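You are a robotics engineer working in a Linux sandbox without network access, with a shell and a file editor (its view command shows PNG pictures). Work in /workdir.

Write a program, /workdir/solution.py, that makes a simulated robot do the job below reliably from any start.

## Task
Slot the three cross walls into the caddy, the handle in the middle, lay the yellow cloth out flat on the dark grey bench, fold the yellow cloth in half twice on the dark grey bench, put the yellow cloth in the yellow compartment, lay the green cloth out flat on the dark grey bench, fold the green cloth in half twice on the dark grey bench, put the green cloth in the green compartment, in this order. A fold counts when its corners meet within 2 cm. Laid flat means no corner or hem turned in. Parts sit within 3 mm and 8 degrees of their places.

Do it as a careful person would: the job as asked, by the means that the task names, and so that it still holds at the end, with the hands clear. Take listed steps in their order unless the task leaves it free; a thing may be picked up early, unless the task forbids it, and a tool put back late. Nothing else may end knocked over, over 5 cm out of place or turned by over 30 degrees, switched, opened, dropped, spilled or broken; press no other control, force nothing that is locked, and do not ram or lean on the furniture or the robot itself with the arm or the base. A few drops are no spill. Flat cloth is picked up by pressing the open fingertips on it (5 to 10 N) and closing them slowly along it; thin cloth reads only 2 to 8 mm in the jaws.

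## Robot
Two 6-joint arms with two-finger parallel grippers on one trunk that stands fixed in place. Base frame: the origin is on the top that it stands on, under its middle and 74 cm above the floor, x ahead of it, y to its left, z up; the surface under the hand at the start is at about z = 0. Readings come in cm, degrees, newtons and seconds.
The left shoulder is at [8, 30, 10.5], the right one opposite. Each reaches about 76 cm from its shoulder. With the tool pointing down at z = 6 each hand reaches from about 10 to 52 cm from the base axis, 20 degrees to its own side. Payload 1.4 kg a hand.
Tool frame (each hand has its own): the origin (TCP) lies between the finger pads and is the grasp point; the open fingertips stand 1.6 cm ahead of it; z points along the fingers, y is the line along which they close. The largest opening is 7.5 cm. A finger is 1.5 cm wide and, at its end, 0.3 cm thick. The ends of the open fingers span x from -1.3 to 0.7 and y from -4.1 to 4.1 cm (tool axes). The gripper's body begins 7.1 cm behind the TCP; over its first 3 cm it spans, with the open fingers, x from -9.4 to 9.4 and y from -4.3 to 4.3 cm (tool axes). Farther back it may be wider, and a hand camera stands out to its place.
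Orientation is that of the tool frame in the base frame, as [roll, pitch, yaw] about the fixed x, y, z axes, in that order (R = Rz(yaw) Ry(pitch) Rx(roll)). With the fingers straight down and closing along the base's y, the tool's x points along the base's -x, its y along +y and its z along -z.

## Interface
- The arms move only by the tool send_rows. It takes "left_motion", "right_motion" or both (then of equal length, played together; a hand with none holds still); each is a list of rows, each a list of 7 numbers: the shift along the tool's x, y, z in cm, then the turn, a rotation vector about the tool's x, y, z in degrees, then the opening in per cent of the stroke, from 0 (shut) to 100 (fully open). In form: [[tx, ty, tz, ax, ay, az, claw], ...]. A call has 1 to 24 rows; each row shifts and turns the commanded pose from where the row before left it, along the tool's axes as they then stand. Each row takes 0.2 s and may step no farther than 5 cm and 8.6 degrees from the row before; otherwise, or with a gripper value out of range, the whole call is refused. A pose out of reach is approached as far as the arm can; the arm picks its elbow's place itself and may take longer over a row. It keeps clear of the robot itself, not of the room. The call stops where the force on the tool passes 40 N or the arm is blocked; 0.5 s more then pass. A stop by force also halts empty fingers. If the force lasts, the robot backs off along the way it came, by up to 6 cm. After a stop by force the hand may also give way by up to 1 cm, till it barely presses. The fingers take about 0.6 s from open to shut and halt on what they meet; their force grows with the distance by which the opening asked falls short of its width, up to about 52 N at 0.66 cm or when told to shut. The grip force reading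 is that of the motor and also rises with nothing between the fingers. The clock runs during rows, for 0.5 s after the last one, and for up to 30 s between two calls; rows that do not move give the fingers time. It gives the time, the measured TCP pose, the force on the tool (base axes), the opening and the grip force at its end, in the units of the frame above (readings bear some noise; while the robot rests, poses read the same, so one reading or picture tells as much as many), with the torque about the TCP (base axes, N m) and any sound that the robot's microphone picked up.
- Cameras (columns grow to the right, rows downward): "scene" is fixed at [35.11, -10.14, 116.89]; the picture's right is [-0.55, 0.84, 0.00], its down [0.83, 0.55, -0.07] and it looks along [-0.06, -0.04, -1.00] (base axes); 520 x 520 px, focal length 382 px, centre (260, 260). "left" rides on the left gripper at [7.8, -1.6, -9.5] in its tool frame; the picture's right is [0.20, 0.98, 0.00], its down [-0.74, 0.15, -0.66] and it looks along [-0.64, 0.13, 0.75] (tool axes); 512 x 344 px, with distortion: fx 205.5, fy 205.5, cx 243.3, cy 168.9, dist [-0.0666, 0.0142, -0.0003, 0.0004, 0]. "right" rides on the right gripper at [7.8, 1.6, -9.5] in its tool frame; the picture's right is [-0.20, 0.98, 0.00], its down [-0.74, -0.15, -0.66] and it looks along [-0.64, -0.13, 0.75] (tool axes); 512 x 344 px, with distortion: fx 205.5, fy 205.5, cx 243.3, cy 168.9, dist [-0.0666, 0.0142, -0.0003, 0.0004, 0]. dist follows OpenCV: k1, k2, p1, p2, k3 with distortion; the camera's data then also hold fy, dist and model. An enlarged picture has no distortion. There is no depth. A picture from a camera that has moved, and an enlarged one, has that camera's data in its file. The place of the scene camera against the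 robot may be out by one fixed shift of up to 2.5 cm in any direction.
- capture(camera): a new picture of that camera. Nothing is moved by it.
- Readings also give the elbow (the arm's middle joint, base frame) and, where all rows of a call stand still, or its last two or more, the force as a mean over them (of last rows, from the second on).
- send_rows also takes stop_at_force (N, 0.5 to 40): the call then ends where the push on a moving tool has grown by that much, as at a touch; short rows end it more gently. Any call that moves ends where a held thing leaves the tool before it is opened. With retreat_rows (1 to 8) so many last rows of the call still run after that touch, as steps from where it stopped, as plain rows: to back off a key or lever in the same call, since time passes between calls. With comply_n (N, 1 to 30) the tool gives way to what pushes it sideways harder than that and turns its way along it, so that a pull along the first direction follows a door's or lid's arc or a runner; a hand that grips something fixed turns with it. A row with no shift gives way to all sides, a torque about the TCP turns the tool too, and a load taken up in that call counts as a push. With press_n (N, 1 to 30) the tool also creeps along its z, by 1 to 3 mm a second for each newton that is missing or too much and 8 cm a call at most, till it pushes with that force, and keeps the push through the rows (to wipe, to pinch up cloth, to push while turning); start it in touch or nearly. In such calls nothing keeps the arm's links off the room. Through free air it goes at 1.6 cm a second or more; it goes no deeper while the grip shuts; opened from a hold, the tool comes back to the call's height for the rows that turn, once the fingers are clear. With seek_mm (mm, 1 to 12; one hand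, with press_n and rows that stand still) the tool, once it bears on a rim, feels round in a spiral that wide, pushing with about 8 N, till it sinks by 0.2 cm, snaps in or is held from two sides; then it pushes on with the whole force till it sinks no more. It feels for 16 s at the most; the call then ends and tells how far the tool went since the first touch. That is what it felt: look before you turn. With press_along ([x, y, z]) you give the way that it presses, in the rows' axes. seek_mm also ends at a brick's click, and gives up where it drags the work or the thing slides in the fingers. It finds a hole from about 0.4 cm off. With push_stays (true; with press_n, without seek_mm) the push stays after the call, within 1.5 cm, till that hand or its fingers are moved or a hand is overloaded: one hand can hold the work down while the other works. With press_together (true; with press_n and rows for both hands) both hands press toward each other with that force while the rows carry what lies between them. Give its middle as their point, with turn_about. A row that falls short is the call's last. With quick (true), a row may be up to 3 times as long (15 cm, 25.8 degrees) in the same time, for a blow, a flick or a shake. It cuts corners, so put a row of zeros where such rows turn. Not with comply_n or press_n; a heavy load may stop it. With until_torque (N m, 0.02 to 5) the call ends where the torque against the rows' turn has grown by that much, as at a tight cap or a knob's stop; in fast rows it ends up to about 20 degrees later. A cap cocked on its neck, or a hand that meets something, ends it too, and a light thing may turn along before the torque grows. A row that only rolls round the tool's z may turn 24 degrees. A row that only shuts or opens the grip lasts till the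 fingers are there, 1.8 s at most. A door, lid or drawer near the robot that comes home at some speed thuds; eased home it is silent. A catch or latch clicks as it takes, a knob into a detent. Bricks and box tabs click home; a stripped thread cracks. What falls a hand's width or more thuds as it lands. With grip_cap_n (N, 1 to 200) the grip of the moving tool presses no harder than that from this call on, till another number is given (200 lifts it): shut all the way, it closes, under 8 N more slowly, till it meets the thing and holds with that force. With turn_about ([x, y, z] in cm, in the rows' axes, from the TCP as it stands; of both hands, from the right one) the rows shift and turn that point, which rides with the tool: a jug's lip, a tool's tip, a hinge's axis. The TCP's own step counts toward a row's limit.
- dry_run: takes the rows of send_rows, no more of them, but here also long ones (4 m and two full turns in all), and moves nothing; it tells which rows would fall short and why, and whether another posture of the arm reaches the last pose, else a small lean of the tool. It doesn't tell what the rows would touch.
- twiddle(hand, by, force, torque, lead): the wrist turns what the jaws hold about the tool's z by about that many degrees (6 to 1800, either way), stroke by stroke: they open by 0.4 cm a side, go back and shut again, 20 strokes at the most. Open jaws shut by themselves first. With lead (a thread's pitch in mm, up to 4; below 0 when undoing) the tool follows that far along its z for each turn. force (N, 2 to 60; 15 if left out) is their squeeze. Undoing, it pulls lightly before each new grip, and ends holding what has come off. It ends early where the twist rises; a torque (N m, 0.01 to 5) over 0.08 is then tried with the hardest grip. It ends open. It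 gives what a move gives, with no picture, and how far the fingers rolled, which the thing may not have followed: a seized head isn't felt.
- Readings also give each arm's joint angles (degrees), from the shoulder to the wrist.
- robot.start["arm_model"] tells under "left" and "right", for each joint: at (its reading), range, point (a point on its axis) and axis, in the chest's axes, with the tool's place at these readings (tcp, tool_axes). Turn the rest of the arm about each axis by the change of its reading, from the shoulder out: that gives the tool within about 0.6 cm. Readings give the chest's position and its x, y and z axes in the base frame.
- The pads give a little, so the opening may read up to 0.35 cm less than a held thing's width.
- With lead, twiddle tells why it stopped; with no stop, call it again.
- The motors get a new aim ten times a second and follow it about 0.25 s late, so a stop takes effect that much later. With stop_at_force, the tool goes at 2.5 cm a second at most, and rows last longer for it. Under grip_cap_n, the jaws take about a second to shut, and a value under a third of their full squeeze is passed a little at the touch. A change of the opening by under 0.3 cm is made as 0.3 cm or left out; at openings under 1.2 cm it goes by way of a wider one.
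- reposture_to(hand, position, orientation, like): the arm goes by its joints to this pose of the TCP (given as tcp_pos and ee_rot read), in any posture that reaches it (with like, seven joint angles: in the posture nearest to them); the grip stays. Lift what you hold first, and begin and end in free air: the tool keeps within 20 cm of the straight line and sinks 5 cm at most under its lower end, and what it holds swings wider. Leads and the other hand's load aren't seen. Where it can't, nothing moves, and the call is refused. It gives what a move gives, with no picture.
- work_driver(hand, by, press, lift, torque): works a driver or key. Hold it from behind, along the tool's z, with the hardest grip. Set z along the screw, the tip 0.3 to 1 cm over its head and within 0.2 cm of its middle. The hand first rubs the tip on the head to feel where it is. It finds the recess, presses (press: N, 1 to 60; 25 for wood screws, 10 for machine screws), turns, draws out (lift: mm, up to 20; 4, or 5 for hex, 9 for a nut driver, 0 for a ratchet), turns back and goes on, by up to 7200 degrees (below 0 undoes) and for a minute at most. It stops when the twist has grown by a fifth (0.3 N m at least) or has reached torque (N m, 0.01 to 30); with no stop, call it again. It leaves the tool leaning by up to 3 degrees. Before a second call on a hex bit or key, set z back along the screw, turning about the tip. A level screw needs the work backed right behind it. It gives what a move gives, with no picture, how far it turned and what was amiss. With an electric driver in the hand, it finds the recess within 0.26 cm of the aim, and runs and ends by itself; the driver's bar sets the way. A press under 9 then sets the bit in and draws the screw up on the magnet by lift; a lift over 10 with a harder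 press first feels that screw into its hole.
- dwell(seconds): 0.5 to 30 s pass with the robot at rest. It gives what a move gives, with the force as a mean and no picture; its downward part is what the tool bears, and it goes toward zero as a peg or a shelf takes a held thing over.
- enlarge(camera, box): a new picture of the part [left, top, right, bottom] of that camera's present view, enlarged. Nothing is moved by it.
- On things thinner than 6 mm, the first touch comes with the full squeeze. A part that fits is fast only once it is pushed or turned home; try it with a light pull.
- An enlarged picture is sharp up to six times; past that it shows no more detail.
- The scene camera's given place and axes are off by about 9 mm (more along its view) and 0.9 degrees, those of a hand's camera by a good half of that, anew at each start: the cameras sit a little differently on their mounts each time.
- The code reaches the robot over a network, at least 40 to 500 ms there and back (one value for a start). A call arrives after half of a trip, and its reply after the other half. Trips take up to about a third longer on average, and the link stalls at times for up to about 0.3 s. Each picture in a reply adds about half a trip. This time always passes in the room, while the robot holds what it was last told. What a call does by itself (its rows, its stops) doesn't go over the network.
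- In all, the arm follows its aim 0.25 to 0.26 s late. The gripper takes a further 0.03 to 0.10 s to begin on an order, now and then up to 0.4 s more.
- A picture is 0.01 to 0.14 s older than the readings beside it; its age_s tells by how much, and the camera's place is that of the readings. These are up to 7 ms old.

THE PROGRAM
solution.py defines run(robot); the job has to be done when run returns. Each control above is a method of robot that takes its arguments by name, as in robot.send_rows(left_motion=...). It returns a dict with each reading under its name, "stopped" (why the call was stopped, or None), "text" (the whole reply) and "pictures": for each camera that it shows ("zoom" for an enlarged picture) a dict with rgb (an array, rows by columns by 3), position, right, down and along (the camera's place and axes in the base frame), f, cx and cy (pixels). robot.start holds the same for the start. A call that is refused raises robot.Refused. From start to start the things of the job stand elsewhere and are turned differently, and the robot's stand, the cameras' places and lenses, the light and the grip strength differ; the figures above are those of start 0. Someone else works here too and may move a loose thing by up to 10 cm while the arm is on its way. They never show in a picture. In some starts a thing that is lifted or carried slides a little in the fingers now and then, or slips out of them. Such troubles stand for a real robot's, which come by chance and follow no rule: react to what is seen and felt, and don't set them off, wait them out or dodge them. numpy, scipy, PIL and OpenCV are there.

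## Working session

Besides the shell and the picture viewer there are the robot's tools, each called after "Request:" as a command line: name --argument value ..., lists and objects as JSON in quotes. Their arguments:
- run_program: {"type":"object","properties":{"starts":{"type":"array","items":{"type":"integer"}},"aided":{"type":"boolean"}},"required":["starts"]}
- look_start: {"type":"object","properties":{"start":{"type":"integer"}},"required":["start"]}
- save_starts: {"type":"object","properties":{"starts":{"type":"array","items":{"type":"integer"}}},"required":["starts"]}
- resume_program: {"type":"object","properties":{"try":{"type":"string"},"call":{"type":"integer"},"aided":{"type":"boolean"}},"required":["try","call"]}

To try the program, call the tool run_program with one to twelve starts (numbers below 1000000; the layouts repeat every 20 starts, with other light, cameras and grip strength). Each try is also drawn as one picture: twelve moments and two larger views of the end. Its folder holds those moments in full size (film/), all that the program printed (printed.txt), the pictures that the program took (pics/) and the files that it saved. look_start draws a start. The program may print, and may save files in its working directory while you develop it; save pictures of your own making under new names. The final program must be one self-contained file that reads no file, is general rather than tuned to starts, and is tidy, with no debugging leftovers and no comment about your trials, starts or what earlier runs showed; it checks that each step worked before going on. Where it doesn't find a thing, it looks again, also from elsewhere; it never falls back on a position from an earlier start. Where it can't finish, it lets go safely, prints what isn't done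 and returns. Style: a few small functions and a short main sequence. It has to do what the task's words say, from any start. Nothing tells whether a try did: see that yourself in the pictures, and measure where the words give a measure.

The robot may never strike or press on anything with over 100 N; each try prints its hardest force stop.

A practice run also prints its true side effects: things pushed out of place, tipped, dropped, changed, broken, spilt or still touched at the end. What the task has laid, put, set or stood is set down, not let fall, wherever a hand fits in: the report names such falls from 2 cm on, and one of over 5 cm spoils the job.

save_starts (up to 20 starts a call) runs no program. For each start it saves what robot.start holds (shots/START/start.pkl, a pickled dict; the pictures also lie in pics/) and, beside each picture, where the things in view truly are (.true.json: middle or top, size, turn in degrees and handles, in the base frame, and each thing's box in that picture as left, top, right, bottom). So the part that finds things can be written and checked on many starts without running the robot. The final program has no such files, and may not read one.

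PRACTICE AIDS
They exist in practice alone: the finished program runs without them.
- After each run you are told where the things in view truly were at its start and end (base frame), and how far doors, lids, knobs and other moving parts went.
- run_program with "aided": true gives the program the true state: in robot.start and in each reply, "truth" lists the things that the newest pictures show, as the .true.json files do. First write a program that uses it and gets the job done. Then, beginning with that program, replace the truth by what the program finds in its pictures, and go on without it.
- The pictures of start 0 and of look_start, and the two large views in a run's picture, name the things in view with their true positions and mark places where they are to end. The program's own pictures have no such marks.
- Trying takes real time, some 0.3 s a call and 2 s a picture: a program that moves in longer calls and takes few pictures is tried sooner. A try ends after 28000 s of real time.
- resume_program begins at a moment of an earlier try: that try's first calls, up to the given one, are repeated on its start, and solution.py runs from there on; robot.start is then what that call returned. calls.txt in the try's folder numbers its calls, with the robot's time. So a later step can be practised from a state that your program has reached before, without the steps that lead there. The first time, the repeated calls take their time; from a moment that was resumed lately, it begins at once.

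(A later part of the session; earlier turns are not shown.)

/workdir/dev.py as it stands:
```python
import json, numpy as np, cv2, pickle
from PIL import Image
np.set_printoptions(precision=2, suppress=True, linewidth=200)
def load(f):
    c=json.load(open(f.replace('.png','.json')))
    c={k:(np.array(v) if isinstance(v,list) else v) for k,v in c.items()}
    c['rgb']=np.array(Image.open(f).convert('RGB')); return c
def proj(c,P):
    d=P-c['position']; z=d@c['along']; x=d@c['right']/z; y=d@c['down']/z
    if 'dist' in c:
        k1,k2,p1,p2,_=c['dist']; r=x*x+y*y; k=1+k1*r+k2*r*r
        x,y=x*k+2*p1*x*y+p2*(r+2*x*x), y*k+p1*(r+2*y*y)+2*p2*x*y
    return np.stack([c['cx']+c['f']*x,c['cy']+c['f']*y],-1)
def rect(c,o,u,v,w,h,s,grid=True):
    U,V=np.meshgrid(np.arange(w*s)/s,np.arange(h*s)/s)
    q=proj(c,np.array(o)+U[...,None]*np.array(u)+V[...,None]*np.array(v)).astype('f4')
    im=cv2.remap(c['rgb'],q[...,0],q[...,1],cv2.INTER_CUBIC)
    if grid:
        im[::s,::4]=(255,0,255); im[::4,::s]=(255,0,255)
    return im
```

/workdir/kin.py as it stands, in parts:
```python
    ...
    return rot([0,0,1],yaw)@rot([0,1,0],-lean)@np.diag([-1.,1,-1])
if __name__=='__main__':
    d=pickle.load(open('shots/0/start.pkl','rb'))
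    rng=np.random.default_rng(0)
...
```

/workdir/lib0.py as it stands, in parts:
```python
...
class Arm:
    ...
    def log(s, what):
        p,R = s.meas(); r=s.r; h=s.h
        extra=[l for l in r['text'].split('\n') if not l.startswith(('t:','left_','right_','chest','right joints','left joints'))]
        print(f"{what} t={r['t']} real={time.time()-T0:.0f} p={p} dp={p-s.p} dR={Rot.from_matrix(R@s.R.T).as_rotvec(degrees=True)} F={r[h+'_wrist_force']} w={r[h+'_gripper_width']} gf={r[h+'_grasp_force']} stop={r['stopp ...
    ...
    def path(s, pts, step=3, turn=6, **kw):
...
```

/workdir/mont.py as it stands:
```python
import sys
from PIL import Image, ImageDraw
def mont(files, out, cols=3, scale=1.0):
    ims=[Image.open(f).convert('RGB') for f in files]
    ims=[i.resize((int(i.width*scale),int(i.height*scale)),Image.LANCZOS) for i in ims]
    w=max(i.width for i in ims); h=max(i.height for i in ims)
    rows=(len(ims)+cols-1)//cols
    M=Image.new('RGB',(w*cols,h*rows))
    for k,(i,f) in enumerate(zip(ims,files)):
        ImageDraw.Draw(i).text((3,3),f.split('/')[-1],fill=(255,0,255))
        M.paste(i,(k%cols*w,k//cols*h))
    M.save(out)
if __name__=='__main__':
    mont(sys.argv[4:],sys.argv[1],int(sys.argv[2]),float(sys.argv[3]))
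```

View /workdir/v/a.png

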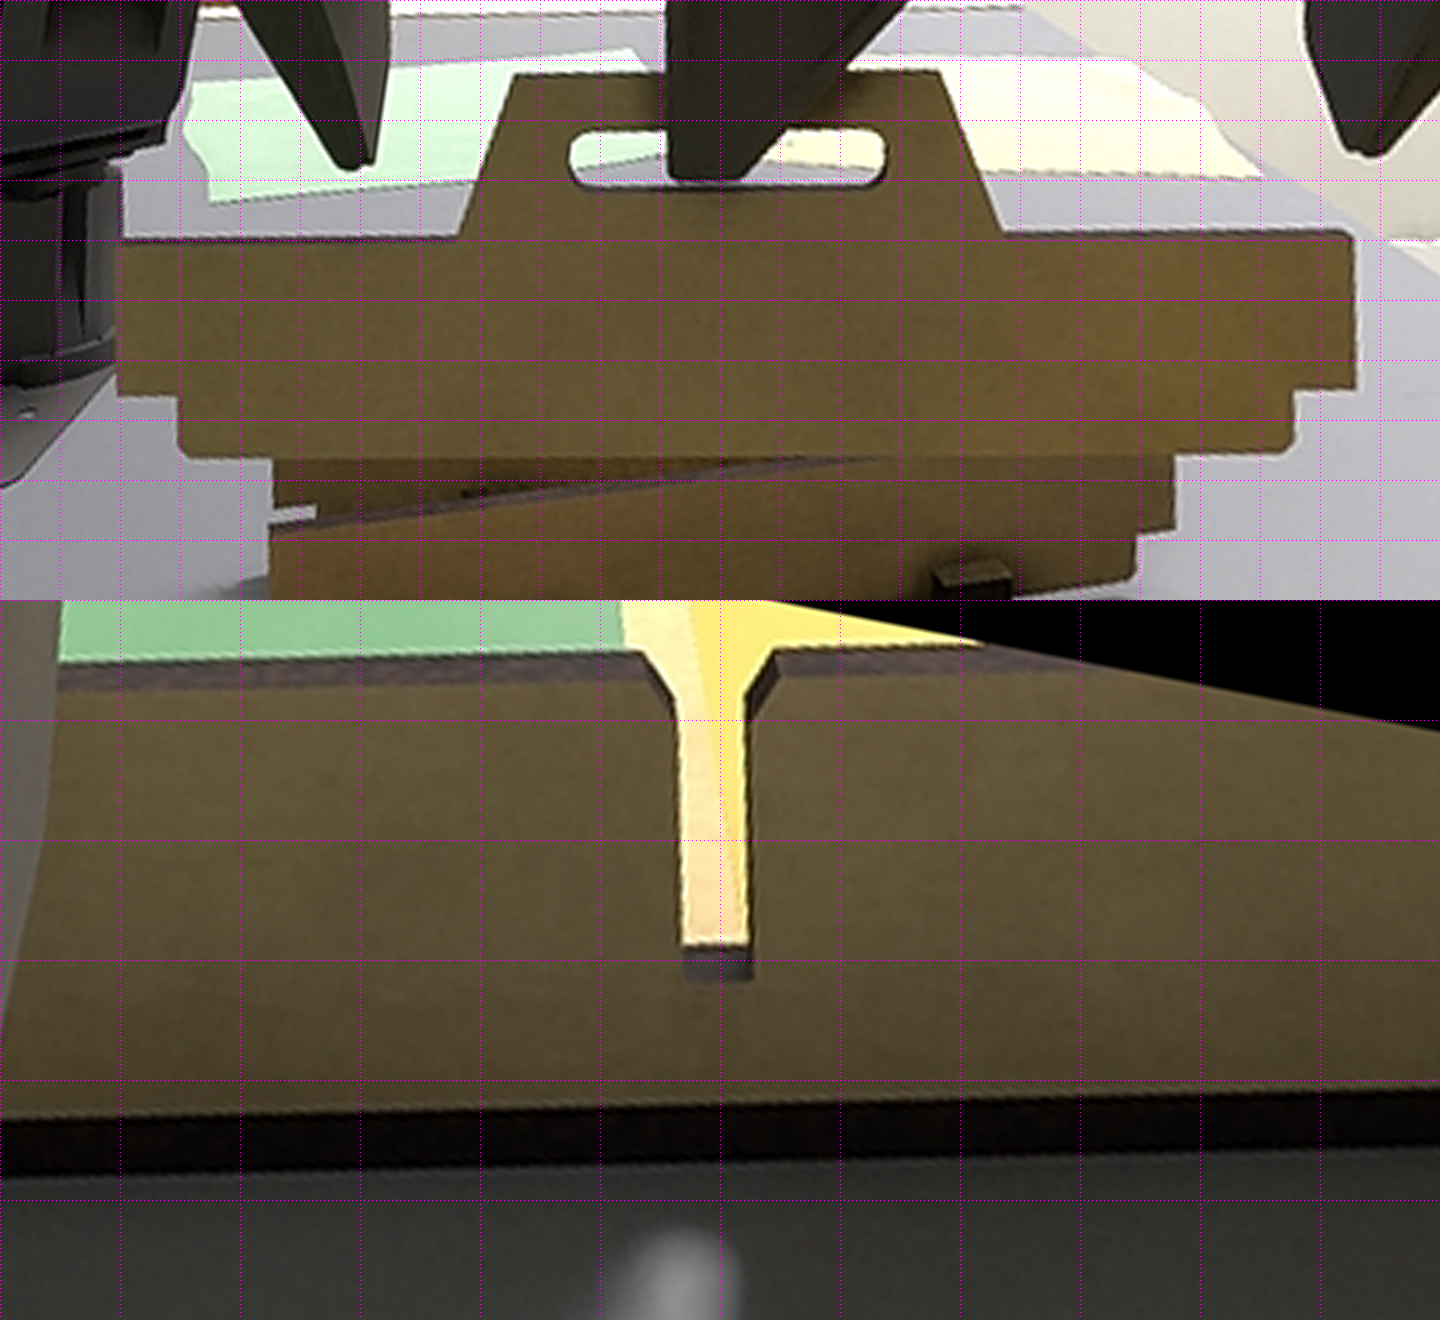

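```bash
cd /workdir; ls runs/005_start0; python3 -c "
from dev import *; from kin import *
L=pickle.load(open('runs/005_start0/log.pkl','rb')) if __import__('os').path.exists('runs/005_start0/log.pkl') else pickle.load(open('runs/005_start0/saved/log.pkl','rb'))
I=[0,1,3,4,5,6]
for tag,h,p,R,r in L:
    s=1 if h=='left' else -1
    qc=ik(p,R,s); pm=np.array(r[h+'_tcp_pos']); Rm=Rot.from_euler('xyz',r[h+'_ee_rot'],degrees=True).as_matrix()
    qm=ik(pm,Rm,s)
    if qc is None: continue
    print(tag[:1],h[0],p,'cmd-meas',(qc-qm)[I],'ik-read',(qm-r[h+'_joint angles'])[I].round(1),r[h+'_wrist_force'], round(pm[2],2))
"
```

```text
calls.txt
film
film.png
log.pkl
pics
printed.txt
solution.py
 l [31. 24.  9.] cmd-meas [ 0.33 -0.96  0.74 -0.75 -1.18 -0.68] ik-read [ 0.   0.1 -0.   0.1  0.1 -0.1] [3.1, 0.6, 1.8] 8.87
 l [31. 22.  6.] cmd-meas [-0.51  0.66  0.86 -0.81 -1.27 -0.56] ik-read [ 0.  -0.1 -0.  -0.   0.   0.1] [-0.1, -0.9, 1.2] 6.51
 l [36. 12. 14.] cmd-meas [ 0.23  1.03 -1.5  -0.7   0.59  0.48] ik-read [ 0.1  0.  -0.  -0.   0.1  0. ] [-2.5, 2.8, -1.8] 13.72
 r [ 28.1 -15.3  12. ] cmd-meas [-0.12 -0.3   0.72 -0.88  0.54  0.68] ik-read [-0.  -0.  -0.   0.1 -0.  -0.1] [1.1, 0.7, 0.2] 12.23
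 r [ 28.1 -15.3  12. ] cmd-meas [-0.06 -0.33  0.55 -0.62  0.61  0.64] ik-read [-0. -0. -0.  0. -0. -0.] [1.5, 1.1, 1.9] 12.14
 r [ 28.1 -15.3   6. ] cmd-meas [-0.14  1.    0.44 -0.49  0.62  0.56] ik-read [-0.  0.  0.  0. -0. -0.] [-0.6, -0.2, 1.3] 6.65
 r [ 28.1 -15.3   6. ] cmd-meas [-0.21  0.87  0.44 -0.56  0.54  0.49] ik-read [ 0.  0.  0. -0. -0.  0.] [-0.8, -0.3, 2.0] 6.59
 r [ 28.1 -15.3  14. ] cmd-meas [-0.11 -1.   -1.18  0.73  0.48  0.7 ] ik-read [ 0.   0.1  0.   0.   0.  -0.1] [-1.4, -0.9, -2.2] 13.11
 r [28. -4. 14.] cmd-meas [ 0.13  0.85 -0.72  0.5   0.37  0.63] ik-read [ 0. -0. -0.  0.  0.  0.] [-2.0, -3.1, -2.5] 14.19
 l [28. 10. 18.] cmd-meas [-0.37 -0.74  0.72  0.91 -1.26 -0.45] ik-read [-0.  -0.   0.  -0.  -0.1 -0. ] [1.0, -1.1, 1.4] 18.02
 l [22. 22. 14.] cmd-meas [ 0.56 -0.54  0.76 -0.85  0.94  0.93] ik-read [ 0.  -0.1  0.1 -0.1  0.   0. ] [2.0, 0.7, 1.1] 14.18
 r [31.   5.5 11. ] cmd-meas [  6.07  18.06 -28.34  11.52   0.39 -37.23] ik-read [-0.   0.1 -0.2  0.1  0.   0.1] [-4.1, -4.6, -2.3] 12.6
 r [31.   5.5  9.7] cmd-meas [  6.02  14.98 -21.84   7.8    0.42 -37.18] ik-read [ 0.  -0.   0.1  0.  -0.   0. ] [1.5, 0.6, 1.2] 11.54
f l [30. 28.  7.] cmd-meas [-0.33  0.93  0.56 -0.74  0.86  0.77] ik-read [-0.  -0.   0.  -0.  -0.1 -0. ] [0.6, 0.1, 1.0] 7.62
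p l [30. 28.  3.] cmd-meas [-0.31  0.88  0.81 -0.84  0.85  0.69] ik-read [-0.1  0.   0.   0.  -0.1 -0.1] [0.5, 0.1, 1.4] 3.68
p l [30. 28.  2.] cmd-meas [-0.33  0.88  0.77 -0.8   0.85  0.67] ik-read [-0.  -0.1 -0.  -0.1 -0.1 -0. ] [0.8, -1.3, 1.4] 2.66
p l [30. 28.  1.] cmd-meas [-0.32  0.88  0.82 -0.84  0.85  0.58] ik-read [-0.  -0.  -0.  -0.  -0.1 -0. ] [0.2, -0.9, 1.2] 1.67
p l [30. 28.  0.] cmd-meas [-0.36  1.88  1.76 -2.7   0.74  0.34] ik-read [-0.  0.  0. -0. -0. -0.] [1.5, -1.9, 12.9] 1.49
p l [30. 28. -1.] cmd-meas [-0.38  2.97  2.93 -4.95  0.64  0.22] ik-read [ 0.   0.   0.1 -0.  -0.   0. ] [0.7, -3.5, 19.2] 1.43
p l [30. 28.  0.] cmd-meas [-0.4   1.83  1.8  -2.68  0.64  0.1 ] ik-read [ 0.   0.1 -0.  -0.  -0.   0. ] [1.3, -1.0, 13.0] 1.48
p l [30. 28.  1.] cmd-meas [-0.36  0.82  0.63 -0.5   0.64  0.14] ik-read [-0.   0.  -0.   0.1 -0.  -0. ] [0.4, -1.6, 5.5] 1.56
p l [30. 28.  2.] cmd-meas [-0.34 -0.11 -0.65  0.8   0.6   0.16] ik-read [-0.  0.  0.  0.  0. -0.] [-1.0, 0.0, -1.7] 1.69
p l [30. 28.  3.] cmd-meas [-0.35 -0.9  -1.02  0.65  0.59  0.15] ik-read [-0.   0.  -0.1  0.1  0.  -0. ] [-0.7, -1.4, -3.0] 2.28
f l [45. 25.  7.] cmd-meas [ 0.57  0.85 -0.76 -1.08  1.01  0.71] ik-read [-0.1 -0.  -0.  -0.1 -0.  -0. ] [-5.4, 1.5, -2.1] 7.16
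p l [45. 25.  3.] cmd-meas [ 0.44  1.1   1.1  -1.39  0.95  0.55] ik-read [ 0.1 -0.   0.1 -0.   0.   0. ] [-0.1, 0.3, 1.9] 4.18
p l [45. 25.  2.] cmd-meas [ 0.42  0.99  1.29 -1.57  0.96  0.53] ik-read [-0.  -0.  -0.   0.1  0.   0. ] [1.0, -0.6, 1.5] 3.18
p l [45. 25.  1.] cmd-meas [ 0.4   1.04  1.22 -1.45  0.94  0.51] ik-read [ 0.   0.  -0.1  0.1  0.  -0. ] [-0.1, 1.6, 2.0] 2.18
p l [45. 25.  0.] cmd-meas [ 0.21  1.53  1.76 -2.41  0.61  0.43] ik-read [ 0.   0.   0.1 -0.1  0.1  0. ] [0.4, -0.7, 7.4] 1.7
p l [45. 25. -1.] cmd-meas [ 0.09  2.32  2.88 -4.36  0.3   0.4 ] ik-read [ 0.   0.  -0.1  0.  -0.  -0. ] [-0.6, 1.3, 14.2] 1.64
p l [45. 25.  0.] cmd-meas [ 0.08  1.51  1.76 -2.44  0.3   0.4 ] ik-read [ 0.   0.1 -0.   0.  -0.  -0. ] [-0.5, 0.8, 8.6] 1.69
p l [45. 25.  1.] cmd-meas [ 0.08  0.82  0.5  -0.38  0.29  0.4 ] ik-read [ 0.  -0.   0.  -0.1 -0.  -0. ] [-1.3, 2.6, 2.6] 1.75
p l [45. 25.  2.] cmd-meas [ 0.15  0.1  -0.62  0.46  0.3   0.34] ik-read [-0.   0.1 -0.1  0.  -0.   0. ] [-2.8, 0.8, -1.0] 1.8
p l [45. 25.  3.] cmd-meas [ 0.16 -0.53 -0.76  0.41  0.3   0.33] ik-read [-0.   0.  -0.1  0.  -0.   0. ] [-1.4, 0.1, -2.2] 2.33
f l [20. 25.  7.] cmd-meas [ 0.33 -0.6   0.93  0.73 -0.42 -0.77] ik-read [0.1 0.  0.  0.  0.  0.1] [3.4, 0.0, 0.7] 7.18
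p l [20. 25.  3.] cmd-meas [ 0.29  0.64  0.91 -0.99 -0.36 -0.41] ik-read [-0.1  0.   0.  -0.1 -0.  -0.1] [0.2, 0.0, 1.2] 3.54
p l [20. 25.  2.] cmd-meas [ 0.22  0.62  0.85 -0.9  -0.36 -0.38] ik-read [ 0.   0.1  0.  -0.  -0.   0. ] [0.6, -0.1, 2.1] 2.5
p l [20. 25.  1.] cmd-meas [ 0.04  0.77  0.99 -1.78 -0.36 -0.56] ik-read [0.1 0.1 0.  0.  0.1 0.1] [0.4, 1.6, 6.4] 1.63
p l [20. 25.  0.] cmd-meas [ 0.07  2.05  2.49 -4.55 -0.36 -0.53] ik-read [ 0.1  0.   0.  -0.   0.1  0.2] [0.1, 0.3, 18.1] 1.58
p l [20. 25. -1.] cmd-meas [ 0.19  2.93  3.76 -7.48 -0.24 -0.22] ik-read [-0.  -0.1 -0.  -0.  -0.1 -0. ] [1.2, 1.2, 27.1] 1.36
p l [20. 25.  0.] cmd-meas [ 0.19  1.98  2.51 -4.56 -0.27 -0.21] ik-read [ 0. -0.  0. -0. -0.  0.] [0.3, 0.2, 19.4] 1.57
p l [20. 25.  1.] cmd-meas [ 0.23  0.7   1.01 -1.78 -0.27 -0.17] ik-read [0.  0.  0.  0.  0.1 0.1] [1.1, -0.4, 7.7] 1.62
p l [20. 25.  2.] cmd-meas [ 0.22 -0.39 -0.55  0.74 -0.24 -0.08] ik-read [ 0. -0.  0.  0.  0.  0.] [1.3, -0.6, -0.4] 1.69
p l [20. 25.  3.] cmd-meas [ 0.18 -0.59 -1.2   0.78 -0.26 -0.12] ik-read [ 0.1 -0.1  0.  -0.1  0.1  0.1] [0.0, 0.7, -1.1] 2.42
```

```bash
cd /workdir; mkdir -p src; cat > src/a_head.py <<'EOF'
import cv2
import numpy as np
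from scipy import ndimage, optimize
from scipy.spatial.transform import Rotation

UP = np.array([0., 0., 1.])


class Trouble(Exception):
    """A step that cannot be done or did not work."""


def unit(v):
    return np.asarray(v, float) / max(np.linalg.norm(v), 1e-9)


def heading(deg):
    return np.array([np.cos(np.radians(deg)), np.sin(np.radians(deg)), 0.])


def bearing(v):
    return np.degrees(np.arctan2(v[1], v[0]))


def wrap(deg, period=360):
    return (deg + period / 2) % period - period / 2


def at(p, z=0.):
    return np.array([p[0], p[1], z], float)


def dist(p, q):
    return float(np.hypot(p[0] - q[0], p[1] - q[1]))


def turn(vector_deg):
    return Rotation.from_rotvec(vector_deg, degrees=True).as_matrix()


def turn_of(matrix):
    return Rotation.from_matrix(matrix).as_rotvec(degrees=True)


def tool(yaw, lean=0.):
    """Tool axes with the fingers leaning by `lean` toward `yaw`, the camera behind them."""
    c, s = np.cos(np.radians(lean)), np.sin(np.radians(lean))
    ahead = heading(yaw)
    return np.column_stack([-c * ahead - s * UP, np.cross(UP, ahead), s * ahead - c * UP])


EOF
cat > src/b_arm.py <<'EOF'
# ---------------------------------------------------------------- arms

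UPPER, FORE, LINK, HAND, HAND_OFFSET, TIP = 26.4, 25.22, 7.4, 16.63, 4.4, 1.6
ELBOW_BEND, STROKE = 13.77, 7.5
JOINT_LOW = np.array([-145, -88, ELBOW_BEND, -88, -88, -118])
JOINT_HIGH = np.array([145, 118, 175, 88, 88, 118])
DEAD_BAND = np.array([.35, .85, .8, .75, .8, .6])


class Arm:
    """One arm. Its poses are (fingertip point, tool axes); openings are in cm."""

    def __init__(self, robot, name):
        self.robot, self.name = robot, name
        self.base = np.array([6., 30. if name == 'left' else -30., 10.5])
        self.reply = robot.start
        self.opening = self.width
        self.anchor()

    @property
    def width(self):
        return self.reply[self.name + '_gripper_width']

    @property
    def force(self):
        return np.array(self.reply[self.name + '_wrist_force'])

    @property
    def pose(self):
        axes = Rotation.from_euler('xyz', self.reply[self.name + '_ee_rot'], degrees=True).as_matrix()
        return np.array(self.reply[self.name + '_tcp_pos']) + TIP * axes[:, 2], axes

    def anchor(self):
        """Make the commanded pose a known one: the present pose."""
        tip, axes = self.aim = self.command = self.pose
        self.lead = np.zeros(6)
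        try:
            self.reply = self.robot.reposture_to(
                hand=self.name, position=(tip - TIP * axes[:, 2]).tolist(),
                orientation=Rotation.from_matrix(axes).as_euler('xyz', degrees=True).tolist())
        except self.robot.Refused:
            pass

    def joints(self, tip, axes):
        """Inverse kinematics; a point too far away gives a straight elbow."""
        z = axes[:, 2]
        wrist = tip - (HAND + TIP) * z - HAND_OFFSET * axes[:, 0] - self.base
        out = unit(at(wrist))
        side = np.array([-out[1], out[0], 0.])
        pitch = np.arctan2(z @ out, z[2]) % (2 * np.pi)
        a, b = wrist @ out - 2 - LINK * np.sin(pitch), wrist[2] - LINK * np.cos(pitch)
        elbow = np.arccos(np.clip((a * a + b * b - UPPER ** 2 - FORE ** 2) / (2 * UPPER * FORE), -1, 1))
        shoulder = np.arctan2(a, b) - np.arctan2(FORE * np.sin(elbow), UPPER + FORE * np.cos(elbow))
        x = np.cos(pitch) * out - np.sin(pitch) * UP
        q = np.degrees([np.arctan2(out[1], out[0]), shoulder, elbow, pitch - shoulder - elbow,
                        np.arcsin(z @ side), np.arctan2(axes[:, 0] @ np.cross(z, x), axes[:, 0] @ x)])
        return q + [0, 0, ELBOW_BEND, -ELBOW_BEND, 0, 0]

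    def place_of(self, q):
        """Forward kinematics."""
        shoulder, fore, pitch = np.radians([q[1], q[1] + q[2] - ELBOW_BEND, q[1] + q[2] + q[3]])
        lengths, angles = np.array([UPPER, FORE, LINK]), np.array([shoulder, fore, pitch])
        wrist = self.base + (2 + lengths @ np.sin(angles)) * heading(q[0]) + lengths @ np.cos(angles) * UP
        axes = Rotation.from_euler('ZYXZ', [q[0], np.degrees(pitch), -q[4], q[5]], degrees=True).as_matrix()
        return wrist + (HAND + TIP) * axes[:, 2] + HAND_OFFSET * axes[:, 0], axes

    def margin(self, tip, axes):
        """Degrees left to the nearest joint limit."""
        q = self.joints(tip, axes)
        return min((q - JOINT_LOW).min(), (JOINT_HIGH - q).min())

    def row(self, pose, opening):
        """The row that takes the commanded pose to `pose`."""
        (p, a), (q, b) = self.command, pose
        self.command = pose
        shift = a.T @ (q - TIP * b[:, 2] - p + TIP * a[:, 2])
        return [*shift.tolist(), *turn_of(a.T @ b).tolist(), float(np.clip(100 * opening / STROKE, 0, 100))]

    def rows(self, stops, counts):
        """Rows through the stops; each joint is led by its dead band in the way it turns."""
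        rows, last = [], self.joints(*self.aim)
        for (tip, axes, opening), count in zip(stops, counts):
            (tip0, axes0), opening0 = self.aim, self.opening
            spin = turn_of(axes0.T @ axes)
            for t in np.arange(1, count + 1) / count:
                pose = tip0 + t * (tip - tip0), axes0 @ turn(t * spin)
                if self.margin(*pose) <= 0:
                    raise Trouble(f'the {self.name} hand cannot reach {pose[0].round(1)}')
                q = self.joints(*pose)
                wanted = np.clip(self.lead + 8 * (q - last), -DEAD_BAND, DEAD_BAND)
                self.lead += np.clip(wanted - self.lead, -.9, .9)
                last = q
                led = np.clip(q + self.lead, JOINT_LOW + .5, JOINT_HIGH - .5)
                rows.append(self.row(self.place_of(led), opening0 + t * (opening - opening0)))
            self.aim, self.opening = (tip, axes), opening
        return rows

    def move(self, *stops, **how):
        drive({self: stops}, **how)


def send(rows, **options):
    """Play rows for one arm or both; a stop leaves the commanded pose unknown, so it is set anew."""
    arms = list(rows)
    for i in range(0, len(rows[arms[0]]), 24):
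        reply = arms[0].robot.send_rows(**{a.name + '_motion': rows[a][i:i + 24] for a in arms}, **options)
        for arm in arms:
            arm.reply = reply
        if reply['stopped'] or 'out of reach' in reply['text']:
            for arm in arms:
                arm.anchor()
            raise Trouble('a move was cut short: ' + str(reply['stopped'] or 'out of reach'))


def drive(plans, step=3., spin=5.5, grip=2.5, **options):
    """Move arms together through stops (tip, axes, opening); None keeps what was before."""
    full, counts = {}, []
    for arm, stops in plans.items():
        chain = [(*arm.aim, arm.opening)]
        for stop in stops:
            stop = (*stop, None, None)[:3]
            chain.append(tuple(old if new is None else new for old, new in zip(chain[-1], stop)))
        full[arm] = chain[1:]
        counts.append([max(np.linalg.norm(b[0] - a[0]) / step, np.linalg.norm(turn_of(a[1].T @ b[1])) / spin,
                           abs(b[2] - a[2]) / grip, 1) for a, b in zip(chain, chain[1:])])
    counts = np.ceil(np.max(counts, axis=0) - 1e-6).astype(int)
    before = {arm: (arm.aim, arm.command, arm.opening, arm.lead.copy()) for arm in plans}
    try:
        rows = {arm: arm.rows(full[arm], counts) for arm in plans}
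    except Trouble:
        for arm in plans:
            arm.aim, arm.command, arm.opening, arm.lead = before[arm]
        raise
    send(rows, **options)


def settle(arms, within=.15, tries=3):
    """Work the arms, in free air, up to the poses they were aimed at."""
    for _ in range(tries):
        rows = {}
        for arm in arms:
            off, twist = arm.aim[0] - arm.pose[0], turn_of(arm.aim[1] @ arm.pose[1].T)
            if np.linalg.norm(off) < within and np.linalg.norm(twist) < 4 * within:
                continue
            goal, now = arm.joints(*arm.aim), arm.joints(*arm.pose)
            lag, way = arm.joints(*arm.command) - now, np.sign(goal - now)
            push = way * np.clip(way * lag, DEAD_BAND, 2.5 * DEAD_BAND)
            arm.lead = np.where(abs(goal - now) > .12, push, .5 * lag)
            start, end = now + lag, np.clip(goal + arm.lead, JOINT_LOW + .5, JOINT_HIGH - .5)
            rows[arm] = [arm.row(arm.place_of(start + t * (end - start)), arm.opening) for t in (.5, 1, 1)]
        if not rows:
            return
        send(rows)


EOF
cat > src/z_dev.py <<'EOF'
import time, pickle
np.set_printoptions(precision=2, suppress=True, linewidth=200)
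T0=time.time()
def A(*v): return np.array(v,float)
def log(a,what=''):
    p,R=a.pose
    print(f"{what} {a.name[0]} t={a.reply['t']} real={time.time()-T0:.0f} tip={p} d={p-a.aim[0]} dR={turn_of(R@a.aim[1].T).round(1)} F={a.force} w={a.width}",flush=True)
def thing(r,name): return [t for t in r['truth'] if t['name']==name]
def dpx(c,p):
    d = np.array(p)-c['position']
    return np.array([c['cx']+c['f']*d@c['right']/(d@c['along']), c['cy']+c['f']*d@c['down']/(d@c['along'])])
SC={}
def dzoom(robot,p,size):
    if 'c' not in SC: SC['c']=robot.start.get('pictures',{}).get('scene') or robot.capture(camera='scene')['pictures']['scene']
    c=SC['c']; u=dpx(c,p); w=size/2*c['f']/np.linalg.norm(c['position']-p)
    x=int(np.clip(u[0]-w,0,520-2*w)); y=int(np.clip(u[1]-w,0,520-2*w))
    return robot.enlarge(camera='scene', box=[x,y,int(x+2*w),int(y+2*w)])
def corners_of(r,name):
    t=thing(r,name+' cloth')[0]; print('  ',name,t['own_corners'],'top',t['top_z'],'open',t['lies_open'],flush=True); return np.array(t['own_corners'])
EOF
cat > t1.py <<'EOF'
exec(open('src/a_head.py').read()); exec(open('src/b_arm.py').read())
import pickle
class R: 
    start=pickle.load(open('shots/0/start.pkl','rb')); Refused=Exception
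    def reposture_to(s,**k): return s.start
for h in ('left','right'):
    a=Arm(R(),h); print(a.joints(*a.pose), R.start[h+'_joint angles'])
    q=np.array([20,30,70,50,20,-40.]); print(a.joints(*a.place_of(q)))
EOF
python3 t1.py
cat > e3.py <<'EOF'
def best(arm, tips, axis=None, w=.02):
    cand=[]
    az=bearing(tips[0]-arm.base)
    for yaw in az+np.arange(-110,111,10):
        leans=[]; cost=0
        for p in tips:
            ok=[l for l in range(0,45,5) if min(arm.margin(at(p,z),tool(yaw,l)) for z in (p[2]-1,p[2]+4))>8]
            if not ok: cost=1e9; break
            leans.append(ok[0]); cost+=ok[0]*.01/len(tips)
        if cost<1e9: cand.append((cost+w*abs(wrap(yaw+90-axis,180)),yaw,leans))
    return min(cand)[1:]
def carry(robot,a,p,q,axis,w0,h,over=0):
    u=unit(q-p); D=dist(p,q)
    pts=[at(p+(q-p)*s,z) for s,z in ((0,0),(.05,2),(.25,h*.8),(.5,h),(.75,h*.8),(.95,2.5),(1,.8))]
    yaw,leans=best(a,pts,axis); print('yaw',yaw,leans,'axis err',wrap(yaw+90-axis,180))
    R=[tool(yaw,l) for l in leans]
    a.move((at(p,8),R[0],w0),(at(p,1.5),)); settle([a]); log(a,'above')
    a.move((at(p,-.6),),step=1); log(a,'pressed')
    a.move((None,None,0),grip=.35); log(a,'shut')
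    robot.capture(camera='right')
    a.move(*zip(pts[1:4],R[1:4]),step=2); log(a,'mid')
    robot.capture(camera='right')
    a.move(*zip(pts[4:],R[4:]),step=2); log(a,'end')
    robot.capture(camera='right')
    a.move((None,None,2.5),(at(q,5),),step=1.5)
    robot.capture(camera='right')
    a.move((at(q,8),),(A(25,-35,12),tool(-10,10)))
    return corners_of(dzoom(robot,A(7,-61,0),45),'green')
def run(robot):
    a=Arm(robot,'right'); log(a)
    C=corners_of(robot.start,'green')
    # own: 0 far +x, 1 near +x, 2 near -x, 3 far -x
    u=unit(C[2]-C[1]); v=unit(C[0]-C[1]); i=1.0
    C1=carry(robot,a,C[1]+i*u+i*v,C[2]-i*u+i*v,bearing(u),2.4,9)
    # second corner: find its inward direction
    n=unit(unit(at(C1[1]-C1[0]))+unit(at(C1[3]-C1[0])))
    C2=carry(robot,a,C1[0]+1.4*n,C1[3]-i*u-i*v,bearing(u),2.4,7)
EOF
cat src/a_head.py src/b_arm.py src/z_dev.py e3.py > solution.py
```

```text
[-0.61680343 25.17584834 75.65199398 79.55928639 -0.90561067 -0.81688557] [0.6, 25.2, 0.0, 75.6, 79.6, 89.0, 0.8]
Traceback (most recent call last):
  File "/workdir/t1.py", line 8, in <module>
    q=np.array([20,30,70,50,20,-40.]); print(a.joints(*a.place_of(q)))
                                                       ~~~~~~~~~~^^^
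  File "<string>", line 64, in place_of
  File "scipy/spatial/transform/_rotation.pyx", line 1413, in scipy.spatial.transform._rotation.Rotation.from_euler
ValueError: Expected axis specification to be a non-empty string of upto 3 characters, got ZYXZ
```

Request:
run_program --starts '[2]' --aided true

```text
start 2: the program crashed; ended at 1 s after 1 calls; force stops 0; side effects: none; picture: runs/006_start2/film.png
truly, at the start (base frame, cm): end wall middle [29.9, -26.4, 2.3], turned 157.0 degrees; handle wall middle [31.1, -23.4, 3.6], turned 157.0 degrees; end wall middle [32.3, -20.5, 2.3], turned 157.0 degrees; yellow cloth middle [36.7, -59.3, 0.1], its own corners [[49.9, -75.1, 0.1], [52.5, -47.1, 0.1], [24.3, -44.0, 0.1], [21.7, -72.0, 0.3]], 100% lying open; dark grey bench top [13.5, -29.0, 0.0], turned 90.0 degrees; yellow compartment top [35.4, 5.5, 0.5], turned 90.0 degrees; green cloth middle [6.9, -61.0, 0.0], its own corners [[19.7, -77.2, 0.1], [23.0, -49.2, 0.1], [-5.1, -45.4, 0.1], [-8.4, -73.4, 0.1]], 100% lying open; green compartment top [16.6, 5.5, 0.5], turned 90.0 degrees; wall rest middle [31.1, -23.4, 0.8], turned 67.0 degrees; cloth caddy middle [26.0, 5.5, 2.0], turned 90.0 degrees
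truly, at the end (base frame, cm): end wall middle [29.9, -26.4, 2.3], turned 157.0 degrees; handle wall middle [31.1, -23.4, 3.6], turned 157.0 degrees; end wall middle [32.3, -20.5, 2.3], turned 157.0 degrees; yellow cloth middle [36.7, -59.3, 0.1], its own corners [[49.9, -75.1, 0.1], [52.5, -47.1, 0.1], [24.3, -44.0, 0.1], [21.7, -72.0, 0.3]], 100% lying open; dark grey bench top [13.5, -29.0, 0.0], turned 90.0 degrees; yellow compartment top [35.4, 5.5, 0.5], turned 90.0 degrees; green cloth middle [6.9, -61.0, 0.0], its own corners [[19.7, -77.2, 0.1], [23.0, -49.2, 0.1], [-5.1, -45.4, 0.1], [-8.4, -73.4, 0.1]], 100% lying open; green compartment top [16.6, 5.5, 0.5], turned 90.0 degrees; wall rest middle [31.1, -23.4, 0.8], turned 67.0 degrees; cloth caddy middle [26.0, 5.5, 2.0], turned 90.0 degrees
 r t=0.9 real=1 tip=[ 39.82 -29.41  10.55] d=[0.01 0.02 0.  ] dR=[ 0.1 -0.   0.1] F=[-0.4 -0.6  0. ] w=7.5
   green [[19.7, -77.2, 0.1], [23.0, -49.2, 0.1], [-5.1, -45.4, 0.1], [-8.4, -73.4, 0.1]] top 0.2 open 1.0
yaw -101.61173000152888 [0, 0, 0, 5, 0, 0, 0] axis err -3.9102663800750292
Traceback (most recent call last):
  File "solution.py", line 259, in run
    C1=carry(robot,a,C[1]+i*u+i*v,C[2]-i*u+i*v,bearing(u),2.4,9)
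  File "solution.py", line 242, in carry
    a.move((at(p,8),R[0],w0),(at(p,1.5),)); settle([a]); log(a,'above')
    ~~~~~~^^^^^^^^^^^^^^^^^^^^^^^^^^^^^^^^
  File "solution.py", line 150, in move
    drive({self: stops}, **how)
    ~~~~~^^^^^^^^^^^^^^^^^^^^^^
  File "solution.py", line 180, in drive
    rows = {arm: arm.rows(full[arm], counts) for arm in plans}
                 ~~~~~~~~^^^^^^^^^^^^^^^^^^^
  File "solution.py", line 145, in rows
    rows.append(self.row(self.place_of(led), opening0 + t * (opening - opening0)))
                         ~~~~~~~~~~~~~^^^^^
  File "solution.py", line 115, in place_of
    axes = Rotation.from_euler('ZYXZ', [q[0], np.degrees(pitch), -q[4], q[5]], degrees=True).as_matrix()
           ~~~~~~~~~~~~~~~~~~~^^^^^^^^^^^^^^^^^^^^^^^^^^^^^^^^^^^^^^^^^^^^^^^^^^^^^^^^^^^^^^
  File "scipy/spatial/transform/_rotation.pyx", line 1413, in scipy.spatial.transform._rotation.Rotation.from_euler
ValueError: Expected axis specification to be a non-empty string of upto 3 characters, got ZYXZ
```

```bash
cd /workdir; python3 - <<'EOF'
s=open('src/b_arm.py').read()
s=s.replace("""axes = Rotation.from_euler('ZYXZ', [q[0], np.degrees(pitch), -q[4], q[5]], degrees=True).as_matrix()""","""axes = turn(q[0] * UP) @ Rotation.from_euler('YXZ', [q[1] + q[2] + q[3], -q[4], q[5]], degrees=True).as_matrix()""")
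open('src/b_arm.py','w').write(s)
EOF
python3 t1.py
cat > mock.py <<'EOF'
import sys, pickle, json, numpy as np, runpy, copy
from scipy.spatial.transform import Rotation as Rot
class Mock:
    class Refused(Exception): pass
    def __init__(s,n):
        s.start=pickle.load(open(f'shots/{n}/start.pkl','rb')); s.start['truth']=json.load(open(f'shots/{n}/pics/000_scene.true.json'))['things']
        s.r=dict(s.start); s.n=0
    def _rep(s): s.r=dict(s.r); s.r['text']=''; return s.r
    def reposture_to(s,hand,position,orientation,**k):
        s.r=dict(s.r); s.r[hand+'_tcp_pos']=position; s.r[hand+'_ee_rot']=orientation; return s._rep()
    def send_rows(s,left_motion=None,right_motion=None,**k):
        s.r=dict(s.r); json.dumps([left_motion,right_motion,k])
        if left_motion and right_motion: assert len(left_motion)==len(right_motion)
        for h,m in (('left',left_motion),('right',right_motion)):
            if not m: continue
            assert 1<=len(m)<=24
            p=np.array(s.r[h+'_tcp_pos']); R=Rot.from_euler('xyz',s.r[h+'_ee_rot'],degrees=True)
            for r in m:
                assert np.linalg.norm(r[:3])<=5 and np.linalg.norm(r[3:6])<=8.6, r
                p=p+R.apply(r[:3]); R=R*Rot.from_rotvec(r[3:6],degrees=True)
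            s.r[h+'_tcp_pos']=p.tolist(); s.r[h+'_ee_rot']=R.as_euler('xyz',degrees=True).tolist(); s.r[h+'_gripper_width']=max(.2,m[-1][6]*.075)
        s.r['t']=round(s.r['t']+.2*len(left_motion or right_motion)+.8,1)
        return s._rep()
    def capture(s,camera): return s._rep()
    def dwell(s,seconds): return s._rep()
    def enlarge(s,camera,box):
        r=dict(s._rep()); r['pictures']={'zoom':s.start['pictures'][camera]}; return r
if __name__=='__main__':
    runpy.run_path('solution.py')['run'](Mock(int(sys.argv[1])))
EOF
cat src/a_head.py src/b_arm.py src/z_dev.py e3.py > solution.py; python3 mock.py 2 2>&1 | tail -5
```

```text
[-0.61680343 25.17584834 75.65199398 79.55928639 -0.90561067 -0.81688557] [0.6, 25.2, 0.0, 75.6, 79.6, 89.0, 0.8]
[ 20.  30.  70.  50.  20. -40.]
[ 0.59138144 25.34831973 73.73458784 81.40317558  0.80853114  0.99144241] [0.6, 25.3, 0.0, 73.7, 81.4, 89.2, 1.0]
[ 20.  30.  70.  50.  20. -40.]
    rows = {arm: arm.rows(full[arm], counts) for arm in plans}
                 ~~~~~~~~^^^^^^^^^^^^^^^^^^^
  File "solution.py", line 139, in rows
    raise Trouble(f'the {self.name} hand cannot reach {pose[0].round(1)}')
<run_path>.Trouble: the right hand cannot reach [ 18.8 -76.1   8. ]
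```

```bash
cd /workdir; python3 - <<'EOF'
s=open('src/b_arm.py').read()
a=s.index("    def rows(self, stops, counts):"); b=s.index("def send(rows")
s=s[:a]+'''    def attitude(self, tip, axes):
        """The tool's lean outward, lean sideways and roll, as seen from the arm's base."""
        local = turn([0, -180, 0]) @ turn(-bearing(tip - self.base) * UP) @ axes
        return Rotation.from_matrix(local).as_euler('YXZ', degrees=True) * [-1, 1, 1]

    def reaching(self, tip, attitude):
        """The pose with this attitude, leant farther out and rolled back where the joints need it."""
        out, side, roll = attitude
        for _ in range(200):
            axes = turn(bearing(tip - self.base) * UP) @ Rotation.from_euler(
                'YXZ', [180 - out, side, roll], degrees=True).as_matrix()
            q = self.joints(tip, axes)
            if abs(q[5]) > JOINT_HIGH[5] - 2:
                roll -= np.sign(roll)
            elif q[3] > JOINT_HIGH[3] - 3 or q[2] < ELBOW_BEND + 12:
                out += .5
            else:
                break
        if self.margin(tip, axes) < 1.9 or out > 80:
            raise Trouble(f'the {self.name} hand cannot reach {tip.round(1)}')
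        return tip, axes

    def poses(self, start, end, count):
        """Poses along the straight line between two stops."""
        a, b = self.attitude(*start[:2]), self.attitude(*end[:2])
        return [(*self.reaching(start[0] + t * (end[0] - start[0]), a + t * (b - a)), start[2] + t * (end[2] - start[2]))
                for t in np.arange(1, count + 1) / count]

    def rows(self, poses):
        """Rows through the poses; each joint is led by its dead band in the way it turns."""
        rows, last = [], self.joints(*self.aim)
        for tip, axes, opening in poses:
            q = self.joints(tip, axes)
            wanted = np.clip(self.lead + 8 * (q - last), -DEAD_BAND, DEAD_BAND)
            self.lead = self.lead + np.clip(wanted - self.lead, -.9, .9)
            rows.append(self.row(self.place_of(np.clip(q + self.lead, JOINT_LOW + .5, JOINT_HIGH - .5)), opening))
            last, self.aim, self.opening = q, (tip, axes), opening
        return rows

    def move(self, *stops, **how):
        drive({self: stops}, **how)

    def route(self, tip, axes, height, count=4):
        """Stops that lead up to `height`, round the arm's base and to above `tip`."""
        start = self.aim[0]
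        ends = np.array([[dist(p, self.base), bearing(p - self.base), *self.attitude(p, a)]
                         for p, a in (self.aim, (tip, axes))])
        stops = [(at(start, max(start[2], height)), None)]
        for t in np.arange(1, count + 1) / count:
            radius, angle, *attitude = ends[0] + t * (ends[1] - ends[0])
            z = max(height, start[2] + t * (tip[2] - start[2]))
            stops.append(self.reaching(at(self.base + radius * heading(angle), z), attitude))
        return stops + [(tip, axes)]


'''+s[b:]
a=s.index("def drive("); b=s.index("def settle(")
s=s[:a]+'''def drive(plans, step=3., spin=5.5, grip=2.5, **options):
    """Move arms together through stops (tip, axes, opening); None keeps what was before."""
    paths = {arm: [(*arm.aim, arm.opening)] for arm in plans}
    for stops in zip(*plans.values()):
        ends = {arm: tuple(old if new is None else new for old, new in zip(paths[arm][-1], (*stop, None, None)))
                for arm, stop in zip(plans, stops)}
        count = 1
        while True:
            legs = {arm: arm.poses(paths[arm][-1], ends[arm], count) for arm in plans}
            need = max(max(np.linalg.norm(b[0] - a[0]) / step, np.linalg.norm(turn_of(a[1].T @ b[1])) / spin,
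                           abs(b[2] - a[2]) / grip)
                       for arm in plans for a, b in zip(paths[arm][-1:] + legs[arm], legs[arm]))
            if need <= 1.001 or count > 150:
                break
            count = int(np.ceil(count * need - .001))
        for arm in plans:
            paths[arm] += legs[arm]
    send({arm: arm.rows(paths[arm][1:]) for arm in plans}, **options)


'''+s[b:]
open('src/b_arm.py','w').write(s)
s=open('e3.py').read()
s=s.replace("a.move((at(p,8),R[0],w0),(at(p,1.5),))","a.move(*a.route(at(p,6),R[0],10),(at(p,1.5),R[0],w0))")
s=s.replace("a.move((at(q,8),),(A(25,-35,12),tool(-10,10)))","a.move(*a.route(A(35,-30,12),tool(0,10),10))")
open('e3.py','w').write(s)
EOF
cat src/a_head.py src/b_arm.py src/z_dev.py e3.py > solution.py; python3 mock.py 2 2>&1 | tail -12
```

```text
pressed r t=12.4 real=1 tip=[ 22.   -49.52  -1.21] d=[ 0.1   0.54 -0.61] dR=[ 1.2 -0.2  0.9] F=[ 1.2  0.3 -0.6] w=2.4000000000000004
shut r t=14.6 real=1 tip=[ 22.   -49.52  -1.21] d=[ 0.1   0.54 -0.61] dR=[ 1.2 -0.2  0.9] F=[ 1.2  0.3 -0.6] w=0.2
mid r t=17.4 real=1 tip=[  8.35 -47.64   8.94] d=[-0.48  0.66 -0.06] dR=[0.6 0.9 0.2] F=[ 1.2  0.3 -0.6] w=0.2
end r t=20.2 real=1 tip=[ -4.   -46.29   0.21] d=[ 0.23  0.23 -0.59] dR=[ 0.4 -1.1  0.2] F=[ 1.2  0.3 -0.6] w=0.2
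   green [[19.7, -77.2, 0.1], [23.0, -49.2, 0.1], [-5.1, -45.4, 0.1], [-8.4, -73.4, 0.1]] top 0.2 open 1.0
yaw -94.43161601925108 [10, 10, 15, 15, 10, 10, 5] axis err 3.2698476022027876
above r t=38.4 real=1 tip=[ 19.29 -75.83   1.18] d=[ 0.45  0.27 -0.32] dR=[ 1.  -0.5  1.1] F=[ 1.2  0.3 -0.6] w=2.4
pressed r t=39.8 real=1 tip=[ 19.26 -75.73  -1.62] d=[ 0.42  0.37 -1.02] dR=[ 1.1 -0.4  1.1] F=[ 1.2  0.3 -0.6] w=2.4
shut r t=42.0 real=1 tip=[ 19.26 -75.73  -1.62] d=[ 0.42  0.37 -1.02] dR=[ 1.1 -0.4  1.1] F=[ 1.2  0.3 -0.6] w=0.2
mid r t=44.8 real=1 tip=[  5.72 -73.67   7.21] d=[-0.06  0.65  0.21] dR=[ 0.7 -0.6  0.4] F=[ 1.2  0.3 -0.6] w=0.2
end r t=47.6 real=1 tip=[ -7.81 -72.28   0.53] d=[-0.52  0.26 -0.27] dR=[1.  0.6 0.2] F=[ 1.2  0.3 -0.6] w=0.2
   green [[19.7, -77.2, 0.1], [23.0, -49.2, 0.1], [-5.1, -45.4, 0.1], [-8.4, -73.4, 0.1]] top 0.2 open 1.0
```

Request:
run_program --starts '[2]' --aided true

```text
start 2: the program crashed; ended at 15 s after 8 calls; force stops 0; side effects: green cloth is still touched; picture: runs/007_start2/film.png
truly, at the start (base frame, cm): end wall middle [29.9, -26.4, 2.3], turned 157.0 degrees; handle wall middle [31.1, -23.4, 3.6], turned 157.0 degrees; end wall middle [32.3, -20.5, 2.3], turned 157.0 degrees; yellow cloth middle [36.7, -59.3, 0.1], its own corners [[49.9, -75.1, 0.1], [52.5, -47.1, 0.1], [24.3, -44.0, 0.1], [21.7, -72.0, 0.3]], 100% lying open; dark grey bench top [13.5, -29.0, 0.0], turned 90.0 degrees; yellow compartment top [35.4, 5.5, 0.5], turned 90.0 degrees; green cloth middle [6.9, -61.0, 0.0], its own corners [[19.7, -77.2, 0.1], [23.0, -49.2, 0.1], [-5.1, -45.4, 0.1], [-8.4, -73.4, 0.1]], 100% lying open; green compartment top [16.6, 5.5, 0.5], turned 90.0 degrees; wall rest middle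 [31.1, -23.4, 0.8], turned 67.0 degrees; cloth caddy middle [26.0, 5.5, 2.0], turned 90.0 degrees
truly, at the end (base frame, cm): end wall middle [29.9, -26.4, 2.3], turned 157.0 degrees; handle wall middle [31.1, -23.4, 3.6], turned 157.0 degrees; end wall middle [32.3, -20.5, 2.3], turned 157.0 degrees; yellow cloth middle [36.7, -59.3, 0.1], its own corners [[49.9, -75.1, 0.1], [52.5, -47.1, 0.1], [24.3, -44.0, 0.1], [21.7, -72.0, 0.3]], 100% lying open; dark grey bench top [13.5, -29.0, 0.0], turned 90.0 degrees; yellow compartment top [35.4, 5.5, 0.5], turned 90.0 degrees; green cloth middle [7.2, -60.8, 0.0], its own corners [[19.9, -77.2, 0.1], [22.8, -49.2, 0.0], [-4.5, -45.1, 0.1], [-8.2, -73.1, 0.1]], 100% lying open; green compartment top [16.6, 5.5, 0.5], turned 90.0 degrees; wall rest middle [31.1, -23.4, 0.8], turned 67.0 degrees; cloth caddy middle [26.0, 5.5, 2.0], turned 90.0 degrees
 r t=0.8 real=1 tip=[ 39.82 -29.41  10.55] d=[0.01 0.02 0.  ] dR=[ 0.1 -0.   0.1] F=[-0.4 -0.6  0. ] w=7.5
   green [[19.7, -77.2, 0.1], [23.0, -49.2, 0.1], [-5.1, -45.4, 0.1], [-8.4, -73.4, 0.1]] top 0.2 open 1.0
yaw -101.61173000152888 [0, 0, 0, 5, 0, 0, 0] axis err -3.9102663800750292
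above r t=10.4 real=6 tip=[ 21.89 -50.1    1.49] d=[ 0.   -0.04 -0.01] dR=[-0.1 -0.2  0. ] F=[ 1.5 -2.7 -1.1] w=2.4
pressed r t=11.6 real=8 tip=[ 21.67 -49.8    0.26] d=[-0.23  0.26  0.86] dR=[ 0.3  0.1 -0.1] F=[-1.4 -0.2 11.8] w=2.38
Traceback (most recent call last):
  File "solution.py", line 289, in run
    C1=carry(robot,a,C[1]+i*u+i*v,C[2]-i*u+i*v,bearing(u),2.4,9)
  File "solution.py", line 274, in carry
    a.move((None,None,0),grip=.35); log(a,'shut')
    ~~~~~~^^^^^^^^^^^^^^^^^^^^^^^^
  File "solution.py", line 170, in move
    drive({self: stops}, **how)
    ~~~~~^^^^^^^^^^^^^^^^^^^^^^
  File "solution.py", line 215, in drive
    send({arm: arm.rows(paths[arm][1:]) for arm in plans}, **options)
    ~~~~^^^^^^^^^^^^^^^^^^^^^^^^^^^^^^^^^^^^^^^^^^^^^^^^^^^^^^^^^^^^^
  File "solution.py", line 195, in send
    raise Trouble('a move was cut short: ' + str(reply['stopped'] or 'out of reach'))
<run_path>.Trouble: a move was cut short: stopped in row 5 (right hand): the held thing left the tool; the commanded pose is now the measured one
```

```bash
cd /workdir; R=$(ls -d runs/* | tail -1); python3 mont.py v/a.png 5 0.75 $(ls $R/pics/*.png | tail -n +4)
```

```text
Traceback (most recent call last):
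  File "/workdir/mont.py", line 14, in <module>
    mont(sys.argv[4:],sys.argv[1],int(sys.argv[2]),float(sys.argv[3]))
    ~~~~^^^^^^^^^^^^^^^^^^^^^^^^^^^^^^^^^^^^^^^^^^^^^^^^^^^^^^^^^^^^^^
  File "/workdir/mont.py", line 6, in mont
    w=max(i.width for i in ims); h=max(i.height for i in ims)
ValueError: max() iterable argument is empty
```

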